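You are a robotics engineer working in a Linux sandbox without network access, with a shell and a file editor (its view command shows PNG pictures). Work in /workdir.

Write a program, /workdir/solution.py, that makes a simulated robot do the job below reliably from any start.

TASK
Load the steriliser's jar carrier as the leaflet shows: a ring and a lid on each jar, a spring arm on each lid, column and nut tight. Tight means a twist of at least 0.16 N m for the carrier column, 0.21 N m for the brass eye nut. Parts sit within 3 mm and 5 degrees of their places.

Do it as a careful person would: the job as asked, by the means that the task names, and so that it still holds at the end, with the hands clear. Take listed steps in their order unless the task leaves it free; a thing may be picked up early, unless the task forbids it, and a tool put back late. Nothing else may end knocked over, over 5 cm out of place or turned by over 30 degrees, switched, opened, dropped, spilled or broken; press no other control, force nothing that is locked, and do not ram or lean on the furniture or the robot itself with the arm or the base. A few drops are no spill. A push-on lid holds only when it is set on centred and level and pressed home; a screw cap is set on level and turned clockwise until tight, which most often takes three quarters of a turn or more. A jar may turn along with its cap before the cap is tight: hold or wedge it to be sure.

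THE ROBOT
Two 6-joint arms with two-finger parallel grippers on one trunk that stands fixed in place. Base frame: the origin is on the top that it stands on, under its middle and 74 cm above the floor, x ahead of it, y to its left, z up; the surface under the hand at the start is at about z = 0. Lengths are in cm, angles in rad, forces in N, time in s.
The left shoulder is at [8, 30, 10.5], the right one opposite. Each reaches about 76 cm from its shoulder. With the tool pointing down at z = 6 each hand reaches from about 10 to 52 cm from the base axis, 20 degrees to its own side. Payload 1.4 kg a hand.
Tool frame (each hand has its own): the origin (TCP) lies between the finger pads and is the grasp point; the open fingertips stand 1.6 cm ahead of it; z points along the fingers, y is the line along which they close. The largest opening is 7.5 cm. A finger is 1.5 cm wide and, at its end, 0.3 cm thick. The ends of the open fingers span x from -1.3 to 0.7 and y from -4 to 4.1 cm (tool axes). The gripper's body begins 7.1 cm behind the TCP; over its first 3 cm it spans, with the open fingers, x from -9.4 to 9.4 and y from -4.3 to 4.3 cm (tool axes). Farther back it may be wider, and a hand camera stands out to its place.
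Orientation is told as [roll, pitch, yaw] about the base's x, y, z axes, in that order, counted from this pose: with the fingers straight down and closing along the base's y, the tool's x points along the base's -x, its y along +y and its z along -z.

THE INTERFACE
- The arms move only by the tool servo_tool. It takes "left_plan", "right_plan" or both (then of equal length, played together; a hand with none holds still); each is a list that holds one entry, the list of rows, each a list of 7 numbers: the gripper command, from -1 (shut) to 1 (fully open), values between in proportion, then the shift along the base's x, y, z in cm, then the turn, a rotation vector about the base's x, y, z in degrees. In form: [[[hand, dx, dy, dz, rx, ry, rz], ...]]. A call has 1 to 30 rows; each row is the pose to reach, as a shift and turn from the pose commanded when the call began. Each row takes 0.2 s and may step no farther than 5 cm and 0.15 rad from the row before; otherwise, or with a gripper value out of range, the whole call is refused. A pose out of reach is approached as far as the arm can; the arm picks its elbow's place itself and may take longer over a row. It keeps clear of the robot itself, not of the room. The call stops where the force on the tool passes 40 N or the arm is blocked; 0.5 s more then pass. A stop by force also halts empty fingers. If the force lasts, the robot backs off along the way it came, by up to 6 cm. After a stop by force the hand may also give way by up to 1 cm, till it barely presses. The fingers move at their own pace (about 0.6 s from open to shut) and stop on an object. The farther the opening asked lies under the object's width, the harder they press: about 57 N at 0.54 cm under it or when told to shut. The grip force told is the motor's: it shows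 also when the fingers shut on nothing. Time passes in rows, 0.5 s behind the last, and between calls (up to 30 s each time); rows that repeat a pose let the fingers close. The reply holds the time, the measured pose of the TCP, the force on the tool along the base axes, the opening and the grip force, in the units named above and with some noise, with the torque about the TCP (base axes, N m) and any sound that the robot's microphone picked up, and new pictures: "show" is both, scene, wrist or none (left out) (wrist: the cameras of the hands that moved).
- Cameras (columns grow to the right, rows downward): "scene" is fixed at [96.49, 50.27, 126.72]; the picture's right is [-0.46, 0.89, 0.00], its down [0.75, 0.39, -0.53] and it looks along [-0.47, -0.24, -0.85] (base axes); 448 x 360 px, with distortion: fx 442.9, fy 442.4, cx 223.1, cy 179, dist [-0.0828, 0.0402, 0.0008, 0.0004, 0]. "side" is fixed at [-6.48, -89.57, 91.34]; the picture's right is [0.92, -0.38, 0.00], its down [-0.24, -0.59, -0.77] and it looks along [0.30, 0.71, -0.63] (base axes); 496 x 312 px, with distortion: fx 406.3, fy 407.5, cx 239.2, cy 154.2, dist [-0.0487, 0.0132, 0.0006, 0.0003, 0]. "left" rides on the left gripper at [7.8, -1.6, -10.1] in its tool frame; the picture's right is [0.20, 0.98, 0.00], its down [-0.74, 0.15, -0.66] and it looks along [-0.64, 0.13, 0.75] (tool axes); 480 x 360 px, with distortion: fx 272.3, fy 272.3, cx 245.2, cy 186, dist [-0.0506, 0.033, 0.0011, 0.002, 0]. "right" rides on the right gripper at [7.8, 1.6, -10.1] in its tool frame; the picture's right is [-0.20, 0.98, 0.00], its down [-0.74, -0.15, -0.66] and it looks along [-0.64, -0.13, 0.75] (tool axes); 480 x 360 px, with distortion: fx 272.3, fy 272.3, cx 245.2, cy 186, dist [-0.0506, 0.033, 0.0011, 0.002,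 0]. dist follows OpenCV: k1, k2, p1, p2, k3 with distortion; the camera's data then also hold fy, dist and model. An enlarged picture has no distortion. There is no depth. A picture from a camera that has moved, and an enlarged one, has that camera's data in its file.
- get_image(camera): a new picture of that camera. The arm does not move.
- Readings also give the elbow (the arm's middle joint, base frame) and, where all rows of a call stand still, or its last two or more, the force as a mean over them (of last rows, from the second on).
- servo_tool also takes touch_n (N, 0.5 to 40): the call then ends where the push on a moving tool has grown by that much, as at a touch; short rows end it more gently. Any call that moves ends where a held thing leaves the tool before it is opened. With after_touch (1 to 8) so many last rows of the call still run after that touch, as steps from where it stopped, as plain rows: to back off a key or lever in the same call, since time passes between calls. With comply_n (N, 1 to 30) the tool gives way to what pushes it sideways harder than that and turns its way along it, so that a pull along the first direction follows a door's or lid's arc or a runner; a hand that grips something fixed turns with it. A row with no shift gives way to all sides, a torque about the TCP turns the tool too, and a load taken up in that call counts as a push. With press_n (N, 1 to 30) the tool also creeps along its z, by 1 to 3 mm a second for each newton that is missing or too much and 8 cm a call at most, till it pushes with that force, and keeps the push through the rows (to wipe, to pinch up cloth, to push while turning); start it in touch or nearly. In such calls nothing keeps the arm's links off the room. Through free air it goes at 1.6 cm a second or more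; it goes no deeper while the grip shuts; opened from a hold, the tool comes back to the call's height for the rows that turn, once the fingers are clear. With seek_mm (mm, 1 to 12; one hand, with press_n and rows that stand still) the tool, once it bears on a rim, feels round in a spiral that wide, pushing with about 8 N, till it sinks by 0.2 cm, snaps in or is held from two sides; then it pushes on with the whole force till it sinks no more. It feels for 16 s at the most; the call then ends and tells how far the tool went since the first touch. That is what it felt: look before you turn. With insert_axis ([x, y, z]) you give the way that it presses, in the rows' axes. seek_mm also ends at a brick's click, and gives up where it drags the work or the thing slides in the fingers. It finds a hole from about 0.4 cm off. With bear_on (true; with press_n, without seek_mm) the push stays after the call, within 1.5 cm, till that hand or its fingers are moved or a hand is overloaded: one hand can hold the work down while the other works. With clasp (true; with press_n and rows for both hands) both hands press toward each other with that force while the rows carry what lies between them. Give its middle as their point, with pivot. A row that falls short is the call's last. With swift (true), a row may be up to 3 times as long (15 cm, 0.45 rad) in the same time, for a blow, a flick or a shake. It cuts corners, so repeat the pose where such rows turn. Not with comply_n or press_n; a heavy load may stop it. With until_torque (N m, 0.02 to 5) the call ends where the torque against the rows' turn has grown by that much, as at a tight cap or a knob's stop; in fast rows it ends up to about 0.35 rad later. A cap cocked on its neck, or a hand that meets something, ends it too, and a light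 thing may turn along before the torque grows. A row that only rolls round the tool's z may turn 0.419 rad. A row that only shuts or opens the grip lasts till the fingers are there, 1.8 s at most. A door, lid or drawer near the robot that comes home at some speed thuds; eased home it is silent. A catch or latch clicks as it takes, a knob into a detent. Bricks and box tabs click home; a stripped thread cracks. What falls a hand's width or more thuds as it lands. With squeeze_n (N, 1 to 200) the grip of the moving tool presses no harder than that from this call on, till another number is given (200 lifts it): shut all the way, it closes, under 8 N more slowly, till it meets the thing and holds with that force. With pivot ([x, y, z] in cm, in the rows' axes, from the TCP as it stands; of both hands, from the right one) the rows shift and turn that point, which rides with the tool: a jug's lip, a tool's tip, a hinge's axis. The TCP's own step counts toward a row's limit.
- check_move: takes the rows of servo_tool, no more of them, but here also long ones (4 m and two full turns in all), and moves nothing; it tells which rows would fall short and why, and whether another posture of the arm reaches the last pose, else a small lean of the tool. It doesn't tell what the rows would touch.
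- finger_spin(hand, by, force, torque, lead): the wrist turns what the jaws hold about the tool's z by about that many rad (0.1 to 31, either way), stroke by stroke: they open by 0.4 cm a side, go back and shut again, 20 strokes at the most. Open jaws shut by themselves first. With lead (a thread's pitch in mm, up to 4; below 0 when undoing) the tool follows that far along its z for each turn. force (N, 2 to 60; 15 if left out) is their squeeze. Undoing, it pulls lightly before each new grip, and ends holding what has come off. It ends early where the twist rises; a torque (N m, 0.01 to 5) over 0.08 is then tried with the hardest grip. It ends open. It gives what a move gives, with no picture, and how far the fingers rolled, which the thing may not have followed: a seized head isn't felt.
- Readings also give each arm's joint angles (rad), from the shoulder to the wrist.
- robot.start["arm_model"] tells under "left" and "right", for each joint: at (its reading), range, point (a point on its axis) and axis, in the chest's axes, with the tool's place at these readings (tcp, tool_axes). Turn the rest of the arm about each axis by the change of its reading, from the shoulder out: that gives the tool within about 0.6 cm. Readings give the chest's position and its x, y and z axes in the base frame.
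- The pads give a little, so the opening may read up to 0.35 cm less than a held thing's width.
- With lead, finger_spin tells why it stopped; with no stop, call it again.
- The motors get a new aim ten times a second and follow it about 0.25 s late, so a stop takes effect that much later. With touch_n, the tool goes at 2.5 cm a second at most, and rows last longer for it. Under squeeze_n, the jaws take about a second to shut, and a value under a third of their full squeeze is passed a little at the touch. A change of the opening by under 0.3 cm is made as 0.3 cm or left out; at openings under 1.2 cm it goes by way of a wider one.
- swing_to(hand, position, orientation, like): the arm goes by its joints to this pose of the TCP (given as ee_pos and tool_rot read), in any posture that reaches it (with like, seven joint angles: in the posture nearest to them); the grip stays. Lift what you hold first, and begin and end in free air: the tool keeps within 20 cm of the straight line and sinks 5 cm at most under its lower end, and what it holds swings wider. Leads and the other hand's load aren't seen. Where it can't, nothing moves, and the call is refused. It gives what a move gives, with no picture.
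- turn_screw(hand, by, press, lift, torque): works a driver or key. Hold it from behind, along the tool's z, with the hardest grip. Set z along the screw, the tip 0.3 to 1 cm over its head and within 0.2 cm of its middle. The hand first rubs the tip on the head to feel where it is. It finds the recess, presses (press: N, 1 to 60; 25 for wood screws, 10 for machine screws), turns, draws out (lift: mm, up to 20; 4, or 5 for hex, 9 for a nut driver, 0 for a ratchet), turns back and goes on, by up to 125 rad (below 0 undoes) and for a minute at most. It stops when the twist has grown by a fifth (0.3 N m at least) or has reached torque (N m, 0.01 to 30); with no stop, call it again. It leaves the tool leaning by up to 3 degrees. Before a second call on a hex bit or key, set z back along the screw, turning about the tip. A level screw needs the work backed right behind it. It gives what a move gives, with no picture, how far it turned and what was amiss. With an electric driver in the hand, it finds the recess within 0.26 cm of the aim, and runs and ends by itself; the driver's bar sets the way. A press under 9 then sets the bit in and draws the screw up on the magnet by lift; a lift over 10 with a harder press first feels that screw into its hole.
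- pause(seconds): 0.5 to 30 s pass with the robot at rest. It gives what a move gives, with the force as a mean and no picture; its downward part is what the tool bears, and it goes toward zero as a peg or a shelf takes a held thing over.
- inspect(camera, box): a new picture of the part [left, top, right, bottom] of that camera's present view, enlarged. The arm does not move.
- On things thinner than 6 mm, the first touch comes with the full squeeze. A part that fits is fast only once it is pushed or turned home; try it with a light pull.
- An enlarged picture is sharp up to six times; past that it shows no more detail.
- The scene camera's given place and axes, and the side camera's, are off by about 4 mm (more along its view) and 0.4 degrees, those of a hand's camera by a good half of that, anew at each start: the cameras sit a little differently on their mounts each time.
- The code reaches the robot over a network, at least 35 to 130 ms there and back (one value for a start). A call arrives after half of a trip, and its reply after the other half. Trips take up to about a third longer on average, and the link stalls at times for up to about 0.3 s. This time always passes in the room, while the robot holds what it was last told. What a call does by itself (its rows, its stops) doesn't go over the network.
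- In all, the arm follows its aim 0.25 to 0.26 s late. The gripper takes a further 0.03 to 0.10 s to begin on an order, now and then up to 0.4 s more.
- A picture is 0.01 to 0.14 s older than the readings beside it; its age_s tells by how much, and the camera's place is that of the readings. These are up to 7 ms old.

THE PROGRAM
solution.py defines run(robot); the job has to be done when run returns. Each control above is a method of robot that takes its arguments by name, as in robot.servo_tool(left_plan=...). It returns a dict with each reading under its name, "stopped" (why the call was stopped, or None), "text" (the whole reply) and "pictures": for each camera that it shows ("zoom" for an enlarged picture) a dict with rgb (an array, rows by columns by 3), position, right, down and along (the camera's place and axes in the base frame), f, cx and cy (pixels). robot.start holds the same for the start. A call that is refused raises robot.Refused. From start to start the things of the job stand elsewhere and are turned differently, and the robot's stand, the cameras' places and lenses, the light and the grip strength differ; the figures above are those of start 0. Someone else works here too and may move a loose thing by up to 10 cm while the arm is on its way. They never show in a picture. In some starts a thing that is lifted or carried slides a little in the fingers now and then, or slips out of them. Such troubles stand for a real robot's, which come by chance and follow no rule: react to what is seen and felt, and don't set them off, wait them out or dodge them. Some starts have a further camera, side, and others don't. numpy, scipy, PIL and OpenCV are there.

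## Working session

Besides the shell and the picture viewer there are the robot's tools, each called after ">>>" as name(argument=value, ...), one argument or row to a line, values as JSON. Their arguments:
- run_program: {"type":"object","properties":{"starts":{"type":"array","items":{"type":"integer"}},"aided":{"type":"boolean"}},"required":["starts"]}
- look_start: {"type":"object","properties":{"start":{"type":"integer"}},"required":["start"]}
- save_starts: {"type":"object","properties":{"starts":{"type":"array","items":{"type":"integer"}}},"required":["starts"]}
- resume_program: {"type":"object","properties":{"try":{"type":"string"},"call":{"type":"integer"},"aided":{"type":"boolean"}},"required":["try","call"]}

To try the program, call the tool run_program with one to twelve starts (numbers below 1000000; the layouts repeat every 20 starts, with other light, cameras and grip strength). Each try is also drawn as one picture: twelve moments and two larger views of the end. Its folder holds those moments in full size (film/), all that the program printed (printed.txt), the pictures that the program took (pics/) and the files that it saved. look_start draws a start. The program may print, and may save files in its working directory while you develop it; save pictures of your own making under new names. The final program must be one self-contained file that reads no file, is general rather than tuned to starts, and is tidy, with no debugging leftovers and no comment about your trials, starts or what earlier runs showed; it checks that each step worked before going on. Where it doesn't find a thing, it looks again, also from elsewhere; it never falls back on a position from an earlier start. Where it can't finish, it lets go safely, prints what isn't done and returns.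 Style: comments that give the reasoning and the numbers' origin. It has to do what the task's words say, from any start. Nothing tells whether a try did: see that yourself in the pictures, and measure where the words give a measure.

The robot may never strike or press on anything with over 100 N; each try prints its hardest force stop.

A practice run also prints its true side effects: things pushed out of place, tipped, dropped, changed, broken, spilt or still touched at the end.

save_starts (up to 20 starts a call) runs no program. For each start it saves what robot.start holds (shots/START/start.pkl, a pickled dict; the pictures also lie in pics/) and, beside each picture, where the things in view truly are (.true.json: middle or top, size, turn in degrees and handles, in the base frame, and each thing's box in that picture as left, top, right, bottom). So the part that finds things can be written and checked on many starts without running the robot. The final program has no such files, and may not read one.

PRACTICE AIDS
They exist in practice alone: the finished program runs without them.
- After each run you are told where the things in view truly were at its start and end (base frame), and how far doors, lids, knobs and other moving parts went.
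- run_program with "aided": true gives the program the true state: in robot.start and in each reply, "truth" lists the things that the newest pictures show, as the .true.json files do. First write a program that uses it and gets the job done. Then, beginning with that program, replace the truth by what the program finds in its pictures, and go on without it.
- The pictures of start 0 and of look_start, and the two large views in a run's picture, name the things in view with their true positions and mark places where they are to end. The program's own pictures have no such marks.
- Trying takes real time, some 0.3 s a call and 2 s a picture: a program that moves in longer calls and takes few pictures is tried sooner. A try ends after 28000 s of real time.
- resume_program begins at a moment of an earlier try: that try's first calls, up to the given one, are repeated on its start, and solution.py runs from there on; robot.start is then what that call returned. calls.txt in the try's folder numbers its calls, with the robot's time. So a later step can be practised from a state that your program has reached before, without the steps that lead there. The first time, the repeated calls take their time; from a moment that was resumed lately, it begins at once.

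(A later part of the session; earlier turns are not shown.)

```bash
cd /workdir; cat src/g_room.py src/i_find.py
```

```text
# ---------------------------------------------------------------- getting about

MAT_TOP = 0.8
TALLEST = 8.5  # a jar that stands askew on a mat


class Ground:
    """The table from above, in cells of 0.5 cm: the mats, tall things (leaflet, cloth), and clear ground."""
    step = 0.5
    points = np.stack(np.broadcast_arrays(np.arange(-10, 72, step)[:, None], np.arange(-50, 88, step), 0.0), -1)

    def __init__(self, mats, tall, clear):
        self.to_mat, self.to_tall, self.to_clear = map(self.distances, (mats, tall, clear))

    def distances(self, region):
        """For each cell the distance to a region, counted below zero inside it."""
        outside = lambda mask: np.minimum(cv2.distanceTransform(mask.astype(np.uint8), cv2.DIST_L2, 5), 200)
        return self.step * (outside(~region) - outside(region))

    def at(self, field, points):
        cells = ((points[..., :2] - self.points[0, 0, :2]) / self.step).round().astype(int)
        cells = np.clip(cells, 0, np.array(field.shape) - 1)
        return field[cells[..., 0], cells[..., 1]]

    def height(self, points):
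        return MAT_TOP * (self.at(self.to_mat, points) < 0)

    def distance(self, points):
        beside, above = self.at(self.to_mat, points), points[..., 2] - MAT_TOP
        to_mat = np.hypot(np.maximum(beside, 0), np.maximum(above, 0)) + np.minimum(np.maximum(beside, above), 0)
        return np.minimum(points[..., 2], to_mat)


class Room:
    """What is known to stand on the table, and ways for the arms that keep clear of it."""

    def __init__(self, arms):
        self.arms, self.parts = arms, []
        self.ground = None
        self.unknown = TALLEST  # while a part is missing from the map, anything this high may stand anywhere
        self.daring = 0.0  # how much closer to its own foot than usual a hand may be planned

    def knows(self, part, others=()):
        """Whether a part that was made out in pictures is one that is on the map already."""
        return any(isinstance(other, type(part)) and norm(part.bulk - other.bulk) < 2.5 + 2 * isinstance(part, Jar)
                   for other in (*self.parts, *others))

    def clearance(self, arm, poses, balls, skip=None, arms=True):
        """For each pose of an arm's tool, the least gap between these balls and anything else."""
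        points = place_all(poses, balls[:, :3])
        # The robot's own guard stops a hand about 6 cm from the pole's axis, 6.7 from its foot's, 12 from the other's,
        # and 5.3 from the middle line of a foot plate, as check_move tells.
        gaps = [norm(points[..., :2]) - 6, points[..., 2] - self.unknown]
        if self.ground is not None:
            # Tall things are mapped with all that they hide, so they are shunned but forbid nothing.
            to_tall = self.ground.at(self.ground.to_tall, points) - balls[:, 3]
            gaps += [self.ground.distance(points), np.maximum(to_tall, 0.9 + 0.06 * np.maximum(to_tall, -9)) + balls[:, 3]]
        low, high = points.min((0, 1)), points.max((0, 1))
        gaps += [part.distance(points) for part in self.parts
                 if part is not skip and norm(part.middle - np.clip(part.middle, low, high)) < part.radius + 10]
        for other in self.arms:
            local = points - other.foot
            gaps += [norm(local - Z * np.clip(local[..., 2:], 0, 11)) - (6.7 - self.daring if other is arm else 12),
                     norm(local - Y * np.clip(local[..., 1:2], -8, 8) - 2 * Z) - 5.3 + self.daring]
            if arms and other is not arm:
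                pose, joints, _ = other.true_chain(other.q)
                line = np.r_[joints[1:], [pose[:3, 3]]]
                gaps.append(cKDTree(np.linspace(line[:-1], line[1:], 5).reshape(-1, 3)).query(points)[0] - 12)
        return (np.min(gaps, 0) - balls[:, 3]).min(1)

    def awkwardness(self, arm, tools, part, width, rise=2.5, slack=0.0):
        """What speaks against taking or leaving a part at each of these tool poses; infinite if it can't be done.

        The slack (cm) eases the limits, so that a plan is not given up for the scatter of one more look."""
        leeway = np.min([arm.leeway(drawn_back(tools, *way)) for way in ((0, 0), (3, 0.5), (0, rise))], 0)
        costs, reached = np.full(len(tools), np.inf), leeway > 0.06 - slack / 10
        if reached.any():
            balls, tools = hand_balls(width), tools[reached]
            tips = balls[:, 2] > -1  # these are meant to come close to the ground
            hand = np.minimum(*(self.clearance(arm, drawn_back(tools, back), balls[~tips], part, False) for back in (0, 3)))
            fingers = self.clearance(arm, tools, balls[tips], part, False)
            cost = (np.maximum(2 - hand, 0) ** 2 + 2 * np.maximum(0.8 - fingers, 0) ** 2
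                    + 4 * np.maximum(0.35 - leeway[reached], 0))
            costs[reached] = np.where((hand + slack > 0.3) & (fingers + slack > -0.25), cost, np.inf)
        return costs

    @staticmethod
    def escapes(arm, q):
        """Postures that lead away from one: back along the fingers, and up, leaning outward as far as it takes."""
        pose = arm.true_chain(q)[0]
        outward = flat(pose[:3, 3] - arm.foot)
        leans = [rot(cross(unit(outward), Z) * lean * DEG) @ pose[:3, :3] for lean in (0, 8, 16, 25, 35, -10, -20)]
        choices = [[drawn_back(pose, back)] for back in (3, 7)]
        for height, reach in itertools.product((0, 10, 14, 18, 22), {norm(outward), np.clip(norm(outward), 24, 33)}):
            position = arm.foot + reach * unit(outward) + Z * max(height, pose[2, 3] + 2.5)
            if height == 0 or height > pose[2, 3] + 4:
                choices.append([frame(position, lean) for lean in leans])
        found = []
        for poses in map(np.array, choices):
            found += [arm.solve(goal, q) for goal in poses[arm.leeway(poses) > 0.04][:1]]
        return [q for q in found if q is not None]

    def route(self, arm, goal):
        """Joint angles along a short way to a posture, with 2 cm to everything if that can be; None if there is none."""
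        nodes = np.array([arm.q, goal, *self.escapes(arm, arm.q), *self.escapes(arm, goal)])
        ends = np.array([arm.true_chain(q)[0] for q in nodes[:2]])
        end_gaps = self.clearance(arm, ends, arm.balls, arm.held)
        # About how far (cm) the hand moves; the last term keeps the number of corners down.
        costs = norm((nodes[:, None] - nodes) * [36, 30, 24, 15, 12, 12]) + 1
        checked = {}
        while True:
            lengths, toward = dijkstra(costs, indices=1, return_predecessors=True)
            if np.isinf(lengths[0]):
                return None
            legs = [(0, toward[0])]
            while legs[-1][1] != 1:
                legs.append((legs[-1][1], toward[legs[-1][1]]))
            if all(leg in checked for leg in legs):
                return [q for leg in legs for q in checked[leg]]
            for a, b in set(legs) - set(checked):
                path = np.linspace(nodes[a], nodes[b], int(costs[a, b] / 2.5) + 2)
                poses = np.array([arm.true_chain(q)[0] for q in path])
                gaps = self.clearance(arm, poses, arm.balls, arm.held)
                # Next to either end the way needs no more room than that end has.
                near = np.min(end_gaps + 0.3 * norm(poses[:, None, :3, 3] - ends[:, :3, 3]), 1)
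                checked[a, b], checked[b, a] = path[1:], path[-2::-1]
                costs[a, b] = costs[b, a] = (np.inf if np.any(gaps < np.minimum(0.3, near - 0.4)) else
                                             costs[a, b] + 25 * np.maximum(np.minimum(2, near) - gaps, 0).sum())

    def travel(self, arm, goal):
        """Go to these joint angles; tells whether there was a way."""
        for _ in range(3):
            path = self.route(arm, goal)
            if path is None:
                return False
            arm.follow(path)
            if np.abs(arm.q - goal).max() < 0.12:
                return True
        return False


# ---------------------------------------------------------------- finding things

KINDS = (Ring, Lid, Nut, Jar, Spring, Column)


def hues(rgb):
    level = np.log(rgb.astype(np.float32) + 6)
    return np.stack([level[..., 0] - level[..., 1], level[..., 1] - level[..., 2], level.mean(-1)], -1)


def share(views, test, height, unless=None):
    """For each cell of the table, at a height, the share of the views that show a colour there, and their weight."""
    points, total, weight = Ground.points + height * Z, 0, 0
    for view in views:
        colours = np.moveaxis(hues(cv2.GaussianBlur(view.rgb, (0, 0), 0.7)) - view.grey, -1, 0)
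        pixels, sight = view.pixels(points), view.pose[:3, 3] - points
        counts = view.sees(pixels) * (sight @ view.pose[:3, 2] < 0) * (30 / norm(sight)) ** 2
        if unless is not None:
            counts = counts * (1 - view.sample(unless(*colours).astype(np.float32), pixels))
        total, weight = total + counts * view.sample(test(*colours).astype(np.float32), pixels), weight + counts
    return total / (weight + 0.05), weight


def disc(radius):
    return cv2.getStructuringElement(cv2.MORPH_ELLIPSE, (2 * round(radius / Ground.step) + 1,) * 2)


def map_ground(views, plate, feet):
    """The mats are the large blue patches; tall is what is large and neither table nor mat in nearly all views."""
    points = Ground.points
    on_plate = norm(flat(points - plate.middle)) < Plate.radius + 1
    blue = lambda red, yellow, light: (red < -0.1) & (yellow < -0.06)
    wood = lambda red, yellow, light: (red > 0.15) & (yellow > 0.2)
    patches = ((share(views, blue, MAT_TOP, Jar.coloured)[0] > 0.45) & ~on_plate).astype(np.uint8)
    patches = cv2.morphologyEx(cv2.morphologyEx(patches, cv2.MORPH_OPEN, disc(1)), cv2.MORPH_CLOSE, disc(1.5))
    mats = np.zeros_like(patches)
    for outline in cv2.findContours(patches, cv2.RETR_EXTERNAL, cv2.CHAIN_APPROX_NONE)[0]:
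        if cv2.contourArea(outline) * Ground.step ** 2 > 150:
            cv2.fillConvexPoly(mats, (16 * cv2.boxPoints(cv2.minAreaRect(outline))).round().astype(np.int32), 1, shift=4)
    table, weight = share(views, wood, 0, Jar.coloured)
    by_robot = (points[..., 0] < 11) & (np.min([np.abs(points[..., 1] - y) for y in (0, *feet[:, 1])], 0) < 13)
    clear = ((table > 0.5) | (mats > 0) | on_plate) & ~by_robot
    other = ((table < 0.2) & (weight > 0.2) & ~clear & (points[..., 0] > 11)).astype(np.uint8)
    tall = cv2.morphologyEx(cv2.morphologyEx(other, cv2.MORPH_CLOSE, disc(1.5)), cv2.MORPH_OPEN, disc(4)) > 0
    # Small things on the table are parts, which are kept track of by themselves.
    clear = cv2.morphologyEx(clear.astype(np.uint8), cv2.MORPH_CLOSE, disc(4)) > 0
    return Ground(mats > 0, tall, clear & ~tall)


def candidates(kind, views, heights, allowed):
    """Places where the views show a patch of a part's colour and shape, the best first."""
    side = np.arange(-10, 10.1, Ground.step)
    offsets = np.stack(np.broadcast_arrays(side[:, None], side, 0), -1)
    shapes = {}
    for spin in spins(24)[:12]:
        inside = kind.covers(*np.moveaxis(place(spin, offsets)[..., :2], -1, 0)).astype(np.uint8)
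        around = cv2.dilate(inside, disc(2)) - cv2.dilate(inside, disc(1))
        shapes[inside.tobytes()] = inside / inside.sum() - 0.7 * around / around.sum()
    fits = []
    for height in heights:
        colour = share(views, kind.coloured, height)[0]
        # Seen at a slant, a tall part leaves a streak; the blur puts the peak in its middle.
        fit = np.max([cv2.filter2D(colour, -1, shape) for shape in shapes.values()], 0)
        fits.append(cv2.GaussianBlur(fit, (0, 0), 3 if kind is Jar else 0.5) * allowed)
    best, found = np.max(fits, 0), []
    while best.max() > 0.15 and len(found) < kind.count + 7:
        cell = np.unravel_index(best.argmax(), best.shape)
        found.append((best[cell], Ground.points[cell] + Z * heights[np.argmax([fit[cell] for fit in fits])]))
        best[norm(Ground.points - Ground.points[cell]) < 3.5] = 0
    return found


def best_fit(kind, poses, views, doubt):
    """Fit a part from each of these poses, roughly; then the likeliest three in earnest."""
    if len(poses) > 3:
        rough = [fit_edges(kind, pose, views, doubt, (0.9, 0.6, 0.35, 0.2)) for pose in poses]
        poses = [pose for pose, _ in sorted(rough, key=lambda fit: -fit[1])[:3]]
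    return max((fit_edges(kind, pose, views, doubt) for pose in poses), key=lambda fit: fit[1])


def identify(kind, point, views):
    """The pose of a part whose main body lies about at a point, and how well it agrees with the views."""
    def worth(view):
        shown = view.sees(view.pixels(point + circle(kind.radius + 0.5, 0, 12))).mean()
        return (shown ** 3 * view.focal[0] / norm(view.pose[:3, 3] - point)
                * ((point - view.pose[:3, 3]) @ view.pose[:3, 2] > 0))

    bulk = kind(np.eye(4)).bulk
    poses = [frame(point - rotation @ bulk, rotation) for rotation in kind.attitudes()]
    views, doubt = sorted(views, key=worth)[-3:], [0.7] * 3 + [0.15] * 3
    fits = [best_fit(kind, group, views, doubt) for lies in (False, True)
            if (group := [pose for pose in poses if kind(pose).lies == lies])]
    # A jar's filling looks much the same standing or lying, and a jar lies only after a mishap.
    pose, score = max(fits, key=lambda fit: fit[1] * (0.7 if kind is Jar and kind(fit[0]).lies else 1))
    # The column's long edges also fit when it is taken to lie some way along itself.
    return (best_fit(kind, [pose @ frame(Z * slide) for slide in (0, -1.2, 1.2, -2.4, 2.4)], views, doubt)
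            if kind is Column else (pose, score))


def detect(kind, views, room, heights, hints):
    """The parts of a kind that the views may show and the room doesn't know of yet, the likeliest first."""
    ground = room.ground
    # The leaflet has pictures of the parts and a grey border, and the robot's own foot plates are grey.
    allowed = np.where(ground.to_tall > 0, 1, 0.6) * (ground.to_tall > -1.5) * (ground.to_clear < 1)
    found = []
    for strength, point in candidates(kind, views, heights, allowed) + [(0.3, hint) for hint in hints]:
        if all(part.distance(point) > 0.3 or not isinstance(part, kind) for part in room.parts):
            pose, score = identify(kind, point, views)
            if score > 0.6 * kind.sure:
                found.append((score + strength / 2, kind(pose)))
    parts = []
    for _, part in sorted(found, key=lambda each: -each[0]):
        if not room.knows(part, parts):
            parts.append(part)
    return parts
```

```bash
cd /workdir; cat src/j_scout.py; cat src/l_run.py
```

```text
# ---------------------------------------------------------------- looking

class Scout:
    """Finds out, with the hands' cameras, where the hands and the parts truly are."""

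    def __init__(self, robot):
        self.arms = self.left, self.right = Arm(robot, "left"), Arm(robot, "right")
        self.room = Room(self.arms)
        self.plate, self.loaded = None, []
        self.random = np.random.default_rng(0)  # makes a second look or attempt differ from the first
        self.parked = set()

    def gets_to(self, arm, *poses):
        """Go to the first of these poses that there is a way to, if any."""
        self.parked.discard(arm)
        return any(q is not None and self.room.travel(arm, q) for q in map(arm.posture, poses))

    def go(self, arm, *poses):
        if not self.gets_to(arm, *poses):
            raise Failed(f"the {arm.side} arm finds no way to {poses[0][:3, 3].round()}")

    def park(self, arm):
        if arm not in self.parked:
            self.go(arm, arm.leaning(arm.foot + 24 * heading(np.sign(arm.foot[1]) * 65 * DEG) + 20 * Z, 15 * DEG))
            self.parked.add(arm)

    def make_way(self, arm):
        """Get the other arm out of this one's way."""
        self.park(self.left if arm is self.right else self.right)
        self.parked.discard(arm)

    # -- calibration

    def spot_plate(self):
        """Look round with the left hand till the plate is found; gives its rough middle."""
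        arm = self.left
        for (reach, height), direction in itertools.product(((20, 17), (32, 15)), (-20, 15, -50, 45)):
            outward = heading(direction * DEG)
            self.go(arm, arm.leaning(arm.foot + reach * outward + height * Z, 8 * DEG))
            found = find_plate(arm.look(), arm.tip + 10 * outward, 26)
            if found is not None:
                return flat(found[:3, 3])
        raise Failed("the carrier base was not found")

    def calibration_postures(self, arm, middle, count):
        """Postures that show the plate and differ as much as they can, in an order that makes short ways."""
        found, outward = [], rot(Z * bearing(middle - arm.foot))
        for _ in range(1500):
            lean, side, roll, distance = self.random.uniform([-15, -35, -112, 24], [35, 35, 112, 42])
            tool = outward @ rot(-Y * lean * DEG) @ rot(X * side * DEG) @ rot(Z * roll * DEG) @ DOWN
            sight = tool @ arm.eye[:3, :3] @ unit(np.array([0, -0.25, 1]))  # above the fingertips
            pose = frame(middle - distance * sight - tool @ arm.eye[:3, 3], tool)
            # The leaflet stands beyond the plate; near the foot the hand would meet its own arm.
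            reach = norm(flat(place(pose, HAND[:, :3]) - arm.foot))
            if (sight[2] < -0.6 and 13 < reach.min() and reach.max() < max(42, norm(middle - arm.foot) - 8)
                    and self.room.clearance(arm, [pose], hand_balls(OPENING))[0] > 2):
                q = arm.posture(pose)
                found += [] if q is None else [q]
            if len(found) > 6 * count:
                break
        chosen = found[:1]
        while len(chosen) < min(count, len(found)):
            chosen.append(max(found, key=lambda q: norm(np.array(chosen) - q).min()))
        return sorted(chosen, key=lambda q: q[5])

    def calibrate_arm(self, arm, middle, count, plate=None):
        """Learn an arm's errors, and its camera's white, from the plate. Gives the plate's pose,
        or None if the views don't agree within 1 mm, as when the plate was moved meanwhile."""
        views, greys = [], []
        for q in self.calibration_postures(arm, middle, count):
            if self.room.travel(arm, q):
                view = arm.look(middle + circle(Plate.radius + 1, PLATE_TOP))
                view.plate = find_plate(view, middle, 15)
                if view.plate is not None:
                    pixels = view.pixels(place(view.plate, np.r_[circle(3, PLATE_TOP), circle(8, PLATE_TOP)]))
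                    greys.append(hues(view.sample(view.rgb, pixels))[view.sees(pixels)])
                    views.append(view)
        if len(views) <= count / 2:
            return None
        plate, misfit = calibrate(arm, views, plate)
        arm.grey = np.median(np.concatenate(greys), 0)
        return plate if misfit < 0.1 else None

    def calibrate_arms(self):
        for _ in range(4):
            pose = self.calibrate_arm(self.left, self.spot_plate(), 12)
            self.park(self.left)
            if pose is None:
                continue
            self.make_way(self.right)
            agreed = self.calibrate_arm(self.right, pose[:3, 3], 8, pose) is not None
            self.make_way(self.left)
            # The plate ties the two arms together only if it has stayed where it was.
            if agreed and norm(self.spot_plate() - flat(pose[:3, 3])) < 1:
                self.plate = Plate(pose)
                self.room.parts.append(self.plate)
                return
        raise Failed("the arms could not be calibrated on the carrier base")

    # -- looking round

    def lookouts(self, arm):
        """Tool poses to look from: above everything on the table, and too near the foot to meet the leaflet."""
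        side = np.sign(arm.foot[1])
        tools = np.array([arm.leaning(arm.foot + reach * heading(side * direction * DEG) + Z * height, lean * DEG, roll * DEG)
                          for direction, reach, (height, lean), roll in itertools.product(
                              range(-75, 121, 15), (17, 24, 31, 38), ((15, 0), (19, 15), (23, 30)), (0, 55, -55, 105, -105))])
        tools = tools[arm.leeway(tools) > 0.05]
        tools = tools[norm(flat(place_all(tools, HAND[:, :3]) - arm.foot)).max(1) < 42]
        return tools[self.room.clearance(arm, tools, arm.balls, arm.held) > 2]

    def scan(self, arm, points, most):
        """Views that show each of these points about three times, picked greedily."""
        self.make_way(arm)
        if not arm.held:
            arm.open_to(OPENING)
        tools, chosen, seen = self.lookouts(arm), [], np.zeros(len(points))
        # Beyond 7 pixels a cm a view shows no more of the parts' shapes.
        worth = np.array([np.minimum(arm.sharpness(tool, points) / 7, 1) * self.random.uniform(0.85, 1) for tool in tools])
        while len(chosen) < min(most, len(tools)):
            gains = np.sum(np.exp(-seen / 1.5) - np.exp(-(seen + worth) / 1.5), 1)
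            if gains.max() < 0.01 * len(points):
                break
            chosen.append(arm.posture(tools[gains.argmax()]))
            seen += worth[gains.argmax()]
            worth[gains.argmax()] = 0
        chosen = [q for q in chosen if q is not None]
        while chosen:
            q = chosen.pop(int(np.argmin([norm(q - arm.q) for q in chosen])))
            if self.room.travel(arm, q):
                yield arm.look()

    def nearest_arm(self, point):
        return min(self.arms, key=lambda arm: norm(point - arm.foot))

    def look_down(self, arm, part):
        """Go to a lookout, near by if it can be, that shows a part well."""
        self.make_way(arm)
        tools = self.lookouts(arm)
        rim = part.bulk + circle(part.radius + 1, 0, 8)
        worth = (np.array([arm.sharpness(tool, rim).min() for tool in tools]) * self.random.uniform(0.9, 1, len(tools))
                 - 0.5 * norm(arm.postures(tools) - arm.q))
        self.go(arm, *tools[np.argsort(-worth)[:3]])

    def confirm(self, part, views):
        """Take an enlarged picture of a part that was made out from afar, and settle how it lies."""
        arm = self.nearest_arm(part.middle)
        self.look_down(arm, part)
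        view = arm.look(part.surround)
        pose, _ = identify(type(part), part.bulk, views + [view])
        part.pose, score = fit_edges(type(part), pose, [view], [0.3] * 3 + [0.05] * 3)
        return score > 0.9 * part.sure

    def missing(self, kind):
        return kind.count - sum(isinstance(part, kind) for part in self.room.parts)

    def make_out(self, views, kinds, lifts=(0,), hints=()):
        """Enter the missing parts that the views show into the room: the likeliest from left to right, then the rest."""
        found = [(max(rank + 1 - self.missing(kind), 0), -part.middle[1], part) for kind in kinds if self.missing(kind)
                 for rank, part in enumerate(detect(kind, views, self.room, kind.level + np.array(lifts), hints))]
        for *_, part in sorted(found, key=lambda each: each[:2]):
            if self.missing(type(part)) and self.confirm(part, views) and not self.room.knows(part):
                self.room.parts.append(part)

    def survey(self):
        """Look over the whole table, from new places each time, until every part is found."""
        views = []
        for _ in range(3):
            self.room.unknown = max(self.room.unknown, TALLEST)
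            for arm, (low, high) in ((self.left, (12, 80)), (self.right, (-42, 20))):
                points = np.array(list(itertools.product(range(0, 67, 3), range(low, high, 3), [2.0])))
                views += self.scan(arm, points[np.abs(norm(flat(points - arm.foot)) - 37.5) < 26.5], 10)
            if not self.loaded:
                self.room.ground = map_ground(views, self.plate, np.array([arm.foot for arm in self.arms]))
            self.make_out(views, KINDS)
            if not any(map(self.missing, KINDS)):
                break
        self.room.unknown = 0.0

    def search(self, part):
        """Find a part again that was moved or has slipped: first round its last place, then everywhere."""
        arm = self.left if self.left.held else self.nearest_arm(part.middle)
        around = flat(part.middle) + 2 * Z + np.concatenate([circle(radius, 0, 4 * radius) for radius in (2, 6, 10, 14)])
        if part is self.plate:
            self.room.unknown = max([TALLEST] + [place(each.pose, each.hull)[:, 2].max() for each in self.loaded])
            for view in itertools.chain(*(self.scan(self.left, around, 4) for _ in range(2))):
                if self.move_plate(follow_plate(view, part.pose, 12)):
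                    self.room.unknown = 0.0
                    return
            raise Failed("the carrier base was not found again")
        self.room.parts.remove(part)
        self.room.unknown = TALLEST
        # It may have come down on the jars, if any are in the carrier; on the bare plate its colour hides the column.
        on_plate = norm(flat(part.middle - self.plate.middle)) < 14
        lifts = (0, Jar.shoulder) if on_plate and self.loaded else (0,)
        hints = [part.bulk]
        if on_plate and isinstance(part, Column):
            hints += list(flat(part.middle) + np.r_[[4.4 * Z], circle(2.5, 2.7, 6), circle(5, 2.7, 12)])
        self.make_out(list(self.scan(arm, around, 5)), [type(part)], lifts, hints)
        if self.missing(type(part)):
            self.survey()
        self.room.unknown = 0.0

    # -- close looks

    def observe(self, arm, part, shift=0.5, tilt=0.1):
        """Fit a part, expected within this shift (cm) and tilt, to an enlarged picture; tells whether it shows."""
        kind, views, middle = type(part), [arm.look(part.surround)], frame(Z * part.height / 2)
        pose, score = fit_edges(kind, part.pose, views, [shift] * 3 + [tilt] * 3)
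        # It may lie farther off than one fit reaches; such a fit has to be clearly the better one.
        steps = np.diag([1, 1, 1, 0.25, 0.25, 0.4])
        starts = [nudged(part.pose @ middle, step) @ inverse(middle) for step in np.r_[steps, -steps]]
        other, rival = best_fit(kind, starts, views, [0.7] * 3 + [0.15] * 3)
        if rival > max(1.2 * score, part.sure):
            pose, score = other, rival
        if score > 0.7 * part.sure:
            part.pose = pose
        return score > 0.7 * part.sure

    def examine(self, arm, part):
        if not self.observe(arm, part):
            raise Lost(part)

    def observe_held(self, arm):
        """See how the part sits in the fingers now, since it may have slid; tells whether it shows."""
        arm.held.pose = arm.pose @ arm.hold
        shows = self.observe(arm, arm.held, 0.2, 0.07)
        arm.hold = inverse(arm.pose) @ arm.held.pose
        return shows

    def observe_plate(self, arm):
        """Follow the plate's pose; tells whether enough of it shows."""
        view = arm.look(self.plate.pose[:3, 3] + circle(Plate.radius + 0.5, PLATE_TOP))
        load = [part for part in self.loaded if isinstance(part, (Jar, Lid))]
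        return self.move_plate(follow_plate(view, self.plate.pose, 1.5, load))

    def observe_seat(self, arm, seat):
        """Find a seat by the plate and by the part under it, which has a millimetre of play.

        Where the jars hide the plate, that part alone has to do."""
        play, part = 0.1 if self.observe_plate(arm) else 0.5, seat.under
        seat.shift = np.zeros(3)
        if part is not None:
            pose, score = fit_edges(type(part), part.pose, [arm.look(part.surround)], [play / 2] * 3 + [0.003] * 3,
                                    (0.1 + play, 0.2, 0.15, 0.1, 0.06))
            if score > part.sure:
                shift = place(pose, part.height * Z) - place(part.pose, part.height * Z)
                seat.shift = unit(shift) * min(norm(shift), play)
                return
        if play > 0.1:
            raise Lost(self.plate)

    def move_plate(self, pose):
        """Take over a new pose of the plate, if there is one, for all that is on it too."""
        if pose is not None:
            change = pose @ inverse(self.plate.pose)
            for part in (self.plate, *self.loaded):
                part.pose = change @ part.pose
        return pose is not None


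def run(robot):
    job = Job(robot)
    try:
        job.calibrate_arms()
        job.survey()
        job.load()
        print("The carrier is loaded.")
    except (Failed, robot.Refused) as failure:
        print(f"Not done: {failure}. On the carrier so far: {[part.name for part in job.loaded]}")
    for step in (job.empty_hands, *(lambda arm=arm: job.park(arm) for arm in job.arms)):
        try:
            step()
        except (Failed, robot.Refused) as failure:
            print(f"Not tidied up: {failure}")
```

```bash
cd /workdir; cat src/k_job.py
```

```text
# ---------------------------------------------------------------- the job

# Where to aim next (cm) when a part has come down on the rim; a stud catches within about 1 mm.
FEELERS = [np.zeros(3)] * 2 + [size * heading(angle * DEG) for size, angles in
                               ((0.1, (0, 180, 90, 270)), (0.17, (45, 225, 135, 315))) for angle in angles]
# The twist (N m) that the joints' friction can feign, with a margin: at rest, where the aims lie
# in the middle of their friction bands, and on the move, where the last joint's 0.15 and the others' add.
FEIGNED_TWIST = 0.14, 0.38
WIDE = 3.0  # how much wider than a screwed part the fingers open: on their way back they stray by up to 1 cm


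class Job(Scout):
    """Loads the carrier in the leaflet's order. The plate lies out of the right arm's reach,
    so the left hand puts everything on, and the right one brings what is too far for it."""

    def __init__(self, robot):
        super().__init__(robot)
        self.missed = []  # the tool's poses at which the fingers have missed a part

    # -- planning

    def best_goal(self, arm, part, grip, goals, rise):
        """Of the poses that goals(grip) offers for a part, the least awkward one, with its cost."""
        poses, costs = goals(grip)
        costs = costs + self.room.awkwardness(arm, poses @ grip, part, part.width + 1.2, rise)
        return (costs.min(), poses[costs.argmin()]) if len(poses) else (np.inf, None)

    def best_grip(self, arm, part, goals, rise=2.5):
        """The grip with which an arm can best take a part to one of the goals, with its cost."""
        best = np.inf, None
        if not part.grips():
            return best
        costs, grips = map(np.array, zip(*part.grips()))
        tools = part.pose @ grips
        costs += self.room.awkwardness(arm, tools, part, part.width + part.spare) + self.random.uniform(0, 0.1, len(costs))
        for missed in self.missed:
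            costs += 2 * (norm(place_all(tools, HAND[:, :3]) - place(missed, HAND[:, :3])).max(1) < 6)
        for i in np.argsort(costs):
            if costs[i] >= best[0] - 0.2:
                break
            cost = costs[i] + self.best_goal(arm, part, grips[i], goals, rise)[0]
            best = (cost, grips[i]) if cost < best[0] else best
        return best

    def spots(self, arm, part, size):
        """Clear, level places for a part that suit both this arm and the left one, with their costs."""
        ground = self.room.ground
        points = ground.points[::3, ::3].reshape(-1, 3)
        points = points + np.outer(ground.height(points), Z)
        gaps = np.min([-ground.at(ground.to_clear, points), np.abs(ground.at(ground.to_mat, points))]
                      + [other.distance(points + 0.5 * Z) - 1.5 for other in self.room.parts if other is not part], 0)
        own, left = (norm(flat(points - each.foot)) for each in (arm, self.left))
        # The arms work best 25 to 38 cm from their feet, and away from the robot's pole.
        drawbacks = np.array([left - 38, own - 42, 25 - left, 25 - own, 22 - norm(points), size + 4 - gaps])
        # The mats have pegs of their own colour, which the map doesn't show.
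        costs = np.maximum(drawbacks, 0).sum(0) / 4 + norm(points - part.middle) / 40 + 1.5 * (points[:, 2] > 0)
        chosen = []
        for i in np.argsort(costs):
            if gaps[i] > size + 1 and left[i] < 46 and all(norm(points[i] - points[j]) > 4 for j in chosen):
                chosen.append(i)
                if len(chosen) == 14:
                    break
        return points[chosen], costs[chosen]

    def standing_goals(self, arm, part):
        points, costs = self.spots(arm, part, part.radius)
        totter = part.totter if part.lies else 0.0
        poses = np.array([frame(point + Z * part.base * np.sin(totter)) @ spin for point in points for spin in spins(24)])

        def goals(grip):
            # Whatever tilt the part makes good by itself keeps the hand that much farther from the table.
            tilt = frame(rotation=rot(unit(cross(grip[:3, 2], -Z)) * totter))
            return poses.reshape(-1, 4, 4) @ tilt, np.repeat(costs, 24)
        return goals

    def lying_goals(self, arm, part):
        """Ways to lay a part down again so that one of the hands can then stand it up."""
        points, costs = self.spots(arm, part, part.height / 2)
        level = along(part.pose, unit(flat(part.axis)), part.radius * Z - unit(flat(part.axis)) * part.height / 2)
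        poses = np.array([frame(point) @ spin @ level for point in points for spin in spins(24)]).reshape(-1, 4, 4)
        grips = [grip for cost, grip in part.grips() if cost == 0 and 0.62 < -grip[2, 2] < 0.73]  # 45 and 50 degrees
        then = np.min([self.room.awkwardness(each, poses @ grip, part, part.width + part.spare)
                       for each in self.arms for grip in grips], 0)
        good = np.isfinite(then)
        return lambda grip: (poses[good], (np.repeat(costs, 24) + 2 * then)[good])

    # -- taking and leaving

    def approach(self, arm, part, tool):
        """Bring the open fingers round a part, looking on the way; tells whether they have got there.

        The robot's own guard may hold the hand back, or a finger may come down on something."""
        arm.line(tool(part.clear), step=1)
        arm.settle(tool(part.clear), within=0.2, tries=2)
        if norm(arm.tip - tool(part.clear)[:3, 3]) > 1:
            return False
        self.observe(arm, part, 0.2, 0.04)
        arm.line(tool(0.7), step=0.5)
        sink = 0.0
        for _ in range(4):
            # Friction holds a stretched arm up by some millimetres; aiming lower then presses with a few newtons at most.
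            arm.edge_to(shifted(tool(0), -sink * Z), free=False)
            off = arm.tip - tool(0)[:3, 3]
            if not 0.13 < norm(off) < 1.5:
                break
            sink = np.clip(sink + 0.7 * (off[2] - 0.1), 0, 0.6)
        return norm(off) < 0.9

    def take(self, arm, part, grip):
        """Take a part with this grip, unless a look from near by, or an obstacle, calls for another."""
        self.make_way(arm)
        opening, planned = part.width + part.spare, part.pose
        arm.open_to(opening)
        # A fit may spin a part about its axis, which is nothing to the fingers.
        tool = lambda back: drawn_back(along(planned, part.axis, part.pose[:3, 3]) @ grip, back)
        if not self.gets_to(arm, *(tool(back) for back in (6, 4.5, part.clear))):
            return self.missed.append(tool(0))
        self.examine(arm, part)
        if (between(part.axis, planned[:3, 2]) > 20 * DEG
                or np.isinf(self.room.awkwardness(arm, tool(0)[None], part, opening, slack=0.15)[0])):
            return
        if not self.approach(arm, part, tool):
            self.withdraw(arm, opening)
            return self.missed.append(tool(0))
        arm.open_to(0, 3, squeeze_n=part.squeeze)
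        if abs(arm.width - part.width) > min(0.6, 0.45 * part.width):
            self.missed.append(tool(0))
            self.withdraw(arm, opening)
            raise Lost(part)
        # Closing has drawn the part into the middle between the fingers.
        hold = inverse(arm.pose) @ part.pose
        arm.held, arm.hold = part, shifted(hold, Y * (inverse(grip)[1, 3] - hold[1, 3]))
        # At the end of its reach the arm can only lift a part by drawing it in as well.
        lifts = (shifted(arm.pose, 2.3 * Z + inward * unit(flat(arm.foot - arm.tip))) for inward in (0, 0.7, 1.5))
        arm.line(next((lift for lift in lifts if arm.straight([lift]) is not None), arm.pose), step=0.6)
        self.observe_held(arm)

    def withdraw(self, arm, width):
        """Open, and leave along the fingers; where that is too high for the arm, partly to the side."""
        arm.follow([arm.q], free=False)
        arm.open_to(width, 3)
        for back, aside in ((4, 0), (3, 0), (2, 3), (2, -3), (1, 3), (1, -3)):
            lifted = drawn_back(arm.pose, back, 0.5)
            path = arm.straight([lifted, lifted @ frame(-aside * X)], 0.8)
            if path is not None:
                arm.follow(path, free=False)
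                return

    def release(self, arm):
        part = arm.let_go()
        self.withdraw(arm, part.width + min(part.spare - 0.5, 1.4))
        return part

    def set_down(self, arm, goals):
        part = arm.held
        cost, goal = self.best_goal(arm, part, inverse(arm.hold), goals, 2.5)
        if not np.isfinite(cost):
            raise Failed(f"there is no place to set the {part.name} down")
        tool = lambda height: shifted(goal, Z * height) @ inverse(arm.hold)
        self.go(arm, tool(2.4), tool(1.5))
        self.observe_held(arm)
        arm.line(tool(0.7), step=0.5)
        arm.edge_to(tool(0.3), twist=2.0, free=False)
        arm.line(tool(-0.1), step=0.15, free=False, push=(0, 1))
        part.pose = arm.pose @ arm.hold
        if part.middle[2] - type(part)(goal).middle[2] > 0.45:
            self.room.parts.append(Holder(part))
            arm.line(tool(2.4), step=0.5, free=False)
            raise Failed(f"something lies where the {part.name} was to be set down")
        self.release(arm)
        if not part.lies:
            part.pose = along(part.pose, Z, flat(goal[:3, 3]) + Z * self.room.ground.height(goal[:3, 3]))
        self.examine(arm, part)

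    def bring(self, part):
        """Stand a part where the left hand can take it well, or lay it so that it can be stood up."""
        for make_goals in (self.standing_goals, self.lying_goals)[:1 + part.lies]:
            options = [(arm, make_goals(arm, part)) for arm in self.arms]
            (cost, grip), arm, goals = min(((self.best_grip(arm, part, goals), arm, goals) for arm, goals in options),
                                           key=lambda option: option[0][0])
            if np.isfinite(cost):
                self.take(arm, part, grip)
                if arm.held:
                    self.set_down(arm, goals)
                return True
        return False

    # -- putting on

    def line_up(self, arm, seat):
        """Hold the part just over its seat and look at both, until neither turns out to be elsewhere."""
        height = 1.4 if seat.kind is Ring else seat.rim + 1.2
        aside = frame(-1.6 * X * isinstance(seat.under, Stud))  # straight over the stud, the part would hide it
        near = lambda grip, poses: (poses, norm(poses[:, :3, 0] - (arm.pose @ arm.hold)[:3, 0])
                                    * (norm(flat(arm.tip - seat.pose[:3, 3])) < 4))
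        for _ in range(4):
            cost, goal = self.best_goal(arm, arm.held, inverse(arm.hold), lambda grip: near(grip, seat.poses(grip)), height)
            if not np.isfinite(cost):
                return False
            tool, before = shifted(goal, Z * height) @ inverse(arm.hold) @ aside, (seat.pose, arm.hold)
            if norm(tool[:3, 3] - arm.tip) > 1 or norm(rotvec(tool @ inverse(arm.pose))) > 0.15:
                self.go(arm, shifted(tool, 0.6 * Z), tool)
            arm.line(tool, step=0.4)
            self.observe_seat(arm, seat)
            if self.observe_held(arm) and all(norm(a[:3, 3] - b[:3, 3]) < 0.6 and between(a[:3, 2], b[:3, 2]) < 0.1
                                              for a, b in zip(before, (seat.pose, arm.hold))):
                return True
        return False

    def lower(self, arm, seat):
        """Lower the held part into its seat. It creeps, since the joints stick and slip by a millimetre or two."""
        part = arm.held
        for feeler in FEELERS:
            if not self.line_up(arm, seat):
                return False
            home, foot = seat.home(arm.pose @ arm.hold), arm.hold[:3, 3]
            tool = lambda height: shifted(home, feeler + Z * height) @ inverse(arm.hold)
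            height = lambda: place(arm.pose, foot)[2] - home[2, 3]
            for above in (1.0, 0.7, 0.4, 0.2, 0.05)[not isinstance(seat.under, Stud):]:
                arm.edge_to(tool(seat.rim + above), foot, part.twist, free=above > 0.3)
            arm.edge_to(tool(seat.rim - 0.5), foot, part.twist, free=False, push=(0, 1))
            if height() < seat.rim - 0.15:
                arm.line(shifted(arm.pose, Z * (part.thread - 0.05 - height())), step=0.25, free=False, push=(0, 1.5))
                if height() < part.thread + min(0.35, seat.rim / 2):
                    return True
            arm.line(shifted(arm.pose, Z * (seat.rim + 1.2 - height())), step=0.4, free=False)
        return False

    def hook(self, arm, seat):
        """Dip the ring's free side round the neck and draw it against it, which centres it for its short fall."""
        if not self.line_up(arm, seat):
            return False
        grip = inverse(arm.hold)
        pinch = unit(flat(place(grip, 1.1 * Z)))
        direction = bearing((arm.pose @ arm.hold)[:3, :3] @ pinch)
        for gap, above in ((0.3, 1.1), (0.3, 0.7), (0.2, 0.4), (0.1, 0.25), (-0.05, 0.2), (-0.2, 0.2)):
            arm.edge_to(seat.hooked(grip, direction, gap, above) @ grip, place(arm.hold, -Ring.hole * pinch), 1.5,
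                        free=gap > 0.15)
        return True

    def nudge(self, seat, ring):
        """Push a ring that hangs askew on the neck from its low side until the finger meets the jar.

        The ring then touches the neck there, so its high side is free to drop."""
        arm = self.left
        self.make_way(arm)
        low = unit(flat(seat.off(ring) + Ring.radius * ring.axis))
        # The fingers stand as round a lid, but reach half a centimetre below the shoulder.
        beside = Lid(frame(seat.pose[:3, 3] - 0.7 * Z + flat(seat.off(ring)) / 2))
        ways = list(itertools.product((90, -90), (0, 12, -12, 24, -24), (0, 15, -15, 30, -30)))
        tools = np.array([beside.pose @ beside.grip(bearing(low) + (side + turn) * DEG, lean * DEG) for side, turn, lean in ways])
        costs = self.room.awkwardness(arm, tools, ring, OPENING) + np.abs(ways) @ [0, 0.05, 0.02]
        if np.isinf(costs.min()):
            raise Failed("the hand cannot get at a ring that hangs askew")
        tool = tools[costs.argmin()]
        arm.open_to(OPENING)
        self.go(arm, *(drawn_back(tool, back) for back in (4, 2.5)))
        arm.line(tool, step=0.6, free=False)
        tool = shifted(tool, -flat(seat.off(ring)) / 2)
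        arm.line(tool, step=0.3, free=False)
        arm.open_to(Jar.width + 1.2, 2)
        inward = -tool[:3, 1] * np.sign(tool[:3, 1] @ low)
        for way in (0.4, 0.65, 0.8, 0):
            arm.edge_to(shifted(tool, way * inward), free=False)
        self.withdraw(arm, OPENING)
        ring.pose = seat.home(ring.pose)
        self.check(seat, ring)

    # -- screwing

    def stroke(self, arm, seat):
        """Tool poses, 10 degrees apart, along the longest clockwise turn that the hand can make round a part."""
        part, runs = seat.part, []
        for lean in (0, 10, 20):
            tools = shifted(seat.pose, Z * part.thread / 2) @ spins(36)[::-1] @ part.grip(0, lean * DEG)
            # The wrist's last joint cannot turn right round, so the circle is cut where it is farthest out.
            tools = np.roll(tools, -np.abs(arm.postures(tools)[:, 5]).argmax(), 0)
            good = (arm.leeway(tools) > 0.15) & (self.room.clearance(arm, tools, hand_balls(part.width + WIDE), part) > 0)
            runs += [tools[list(run)] for ok, run in itertools.groupby(range(36), lambda i: good[i]) if ok]
            run = max(runs, key=len, default=[])
            if len(run) >= 8:
                return run[max(len(run) - 18, 0) // 2:][:18]
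        raise Failed(f"the hand has no room to turn the {part.name}")

    def screw(self, seat):
        """Turn the part that sits on its thread clockwise, stroke by stroke, until it is tight."""
        arm, part, seated = self.left, seat.part, False
        opening = part.width + WIDE
        self.make_way(arm)
        arm.open_to(opening)
        first = self.stroke(arm, seat)[0]
        self.go(arm, *(drawn_back(first, back) for back in (4.5, 3.3, 2)))
        arm.line(drawn_back(first, part.clear), step=0.5)
        arm.settle(drawn_back(first, part.clear), within=0.2, tries=2)
        for _ in range(20):
            before = self.plate.pose
            self.observe_plate(arm)
            seated = seated or self.turned_along(before)
            tools = self.stroke(arm, seat)
            arm.line(tools[0], step=0.5)
            if norm(arm.tip - tools[0][:3, 3]) > 1.5:
                self.withdraw(arm, opening)
                raise Failed(f"the fingers did not get round the {part.name}")
            arm.settle(tools[0], within=0.08)
            # At 15 N the fingers slip at about 0.27 N m, which spares the thread on the way down.
            arm.open_to(0, 3, squeeze_n=50 if seated else 15)
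            if abs(arm.width - part.width) > 0.55:
                self.withdraw(arm, opening)
                self.search(self.plate)
                self.loaded.remove(part)
                seat.part = None
                raise Lost(part)
            if seated and self.tighten(arm, part):
                self.withdraw(arm, opening)
                return
            seated = seated or self.run_down(arm, tools)
            arm.follow([arm.q], free=False)
            arm.open_to(opening, 2)
            arm.line(*tools[norm(tools[:, :3, 0] - arm.pose[:3, 0]).argmin()::-1], step=2.6)
        raise Failed(f"the {part.name} did not come tight")

    def turned_along(self, before):
        return rotvec(self.plate.pose @ inverse(before))[2] < -3 * DEG

    @staticmethod
    def run_down(arm, tools):
        """One stroke; tells whether the part has met its seat. Running freely it takes under 0.1 N m.

        The light plate tends to turn along from then on, so the hand bears down and goes 20 degrees at a time."""
        push = 4
        for i in range(1, len(tools), 2):
            arm.line(*tools[i:i + 2], step=2.0, free=False, push=(push * (i > 1), push))
            if arm.torque[2] > 0.16:
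                return True
        return False

    def tighten(self, arm, part):
        """Turn on in steps of 8 degrees; tells whether the twist has surely passed what is asked.

        The column comes to a hard stop, which shows as a sudden twist. The nut bends the spring and so
        tightens gradually, which shows in the readings at rest. The hand bears down meanwhile:
        the plate then turns along only at some 0.6 N m, which is tight as well."""
        push, start, stops, firm = 15, self.plate.pose, 0, 0
        for _ in range(8):
            arm.follow([arm.q] * 3, free=False, push=(0, push))
            goal = turned(arm.pose, rot(-Z * 8 * DEG), self.plate.middle)
            limit = part.tight + FEIGNED_TWIST[1] - arm.torque[2]
            arm.line(goal, step=0.25, free=False, push=(push, push), until_torque=float(max(limit, 0.2)))
            stops += "torque" in str(arm.reply["stopped"])
            firm += arm.torque[2] > part.tight + FEIGNED_TWIST[0]
            self.observe_plate(arm)
            if stops == 2 or stops + firm >= 3 or self.turned_along(start):
                return True
        return False

    # -- the steps

    def loose(self, kind):
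        """The parts of a kind that are not on yet, the nearest first."""
        parts = [part for part in self.room.parts if isinstance(part, kind) and part not in self.loaded]
        return sorted(parts, key=lambda part: norm(flat(part.middle - self.left.foot)))

    def check(self, seat, part):
        """Look whether a part sits in its seat; if so, it goes with the plate from now on."""
        self.observe_plate(self.left)
        self.examine(self.left, part)
        if seat.holds(part):
            part.pose = seat.home(part.pose)
            seat.part = part
            self.loaded.append(part)

    def pick(self, seat):
        """Take a part for a seat with the left hand, or else bring one to where that can be done."""
        arm = self.left
        if self.room.unknown or not self.loose(seat.kind):
            self.survey()
        # One that has come down on the carrier is in the way of the others, most of all on this very seat.
        parts = sorted(self.loose(seat.kind), key=lambda part: norm(flat(part.middle - self.plate.middle)) > Plate.radius)
        parts = [part for part in parts if norm(flat(seat.off(part))) < 4] or parts
        for part in parts:
            if seat.holds(part):
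                self.look_down(arm, part)
                return self.check(seat, part)
            if seat.kind is Ring and norm(flat(seat.off(part))) < 1.1:
                return self.nudge(seat, part)
            if not part.lies:
                cost, grip = self.best_grip(arm, part, lambda grip: (seat.poses(grip), 0.0), seat.rim + 1.2)
                if cost < 5:
                    return self.take(arm, part, grip)
        # If none can be got at, a neighbour has to make room.
        neighbours = sorted((other for other in self.loose(KINDS) if other not in parts
                             and any(part.distance(other.middle) < other.radius + 6 for part in parts)),
                            key=lambda other: parts[0].distance(other.middle) - other.radius)
        if not any(self.bring(part) for part in parts + neighbours):
            self.room.daring += 0.7
            raise Failed(f"no hand can get a {seat.kind.name} to its place")

    def put(self, seat):
        arm = self.left
        if (self.hook if seat.kind is Ring else self.lower)(arm, seat):
            part = self.release(arm)
            part.pose = seat.home(part.pose)
            self.check(seat, part)
        else:
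            self.set_down(arm, self.standing_goals(arm, arm.held))

    def fill(self, seat):
        """Go on from whatever state a mishap leaves, until the seat has its part."""
        failures, mishap, self.missed, self.room.daring = 0, None, [], 0.0
        for _ in range(30):
            try:
                if mishap is not None:
                    print(mishap)
                    self.search(mishap.part) if isinstance(mishap, Lost) else self.empty_hands()
                    mishap = None
                if seat.part is not None:
                    if seat.part.thread:
                        self.screw(seat)
                    return seat.part
                (self.put if isinstance(self.left.held, seat.kind) else self.pick)(seat)
            except Failed as failure:
                mishap, failures = failure, failures + (not isinstance(failure, Lost))
                if failures > 5:
                    raise
        raise Failed(f"the {seat.kind.name} could not be put on")

    def empty_hands(self):
        for arm in self.arms:
            if arm.held:
                self.set_down(arm, self.standing_goals(arm, arm.held))

    def load(self):
        """The heights are the parts' own, stacked: plate, jar's shoulder, ring, lid, spring's hub."""
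        plate = self.plate
        shoulder = PLATE_TOP + Jar.shoulder
        lid_top = shoulder + Ring.height + Lid.height
        stud_top = PLATE_TOP + Column.height
        self.room.parts += [Holder(part) for part in self.loose((Ring, Spring))]
        self.fill(Seat(plate, Column, PLATE_TOP * Z, Plate.height - PLATE_TOP))
        # The far cups come first: the hand leans in from the arm's side.
        cups = sorted(Plate.cups, key=lambda cup: -norm(flat(place(plate.pose, cup) - self.left.foot)))
        tops = [self.fill(Seat(plate, Jar, cup, Plate.height - PLATE_TOP)) for cup in cups]
        for kind, height in ((Ring, shoulder), (Lid, shoulder + Ring.height)):
            tops = [self.fill(Seat(plate, kind, flat(cup) + Z * height, PLATE_TOP + Jar.height - height, top))
                    for cup, top in zip(cups, tops)]
        stud = Stud(plate.pose @ frame((stud_top - Stud.height) * Z))
        self.loaded.append(stud)
        seats = [Seat(plate, kind, Z * height, stud_top - height, stud)
                 for kind, height in ((Spring, lid_top), (Nut, lid_top + Spring.height))]
        spring, _ = map(self.fill, seats)
        # The nut may have dragged the spring round with it.
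        self.look_down(self.left, spring)
        self.observe_plate(self.left)
        if not (self.observe(self.left, spring) and seats[0].holds(spring)):
            raise Failed("the spring's arms are not seen on the lids")
```

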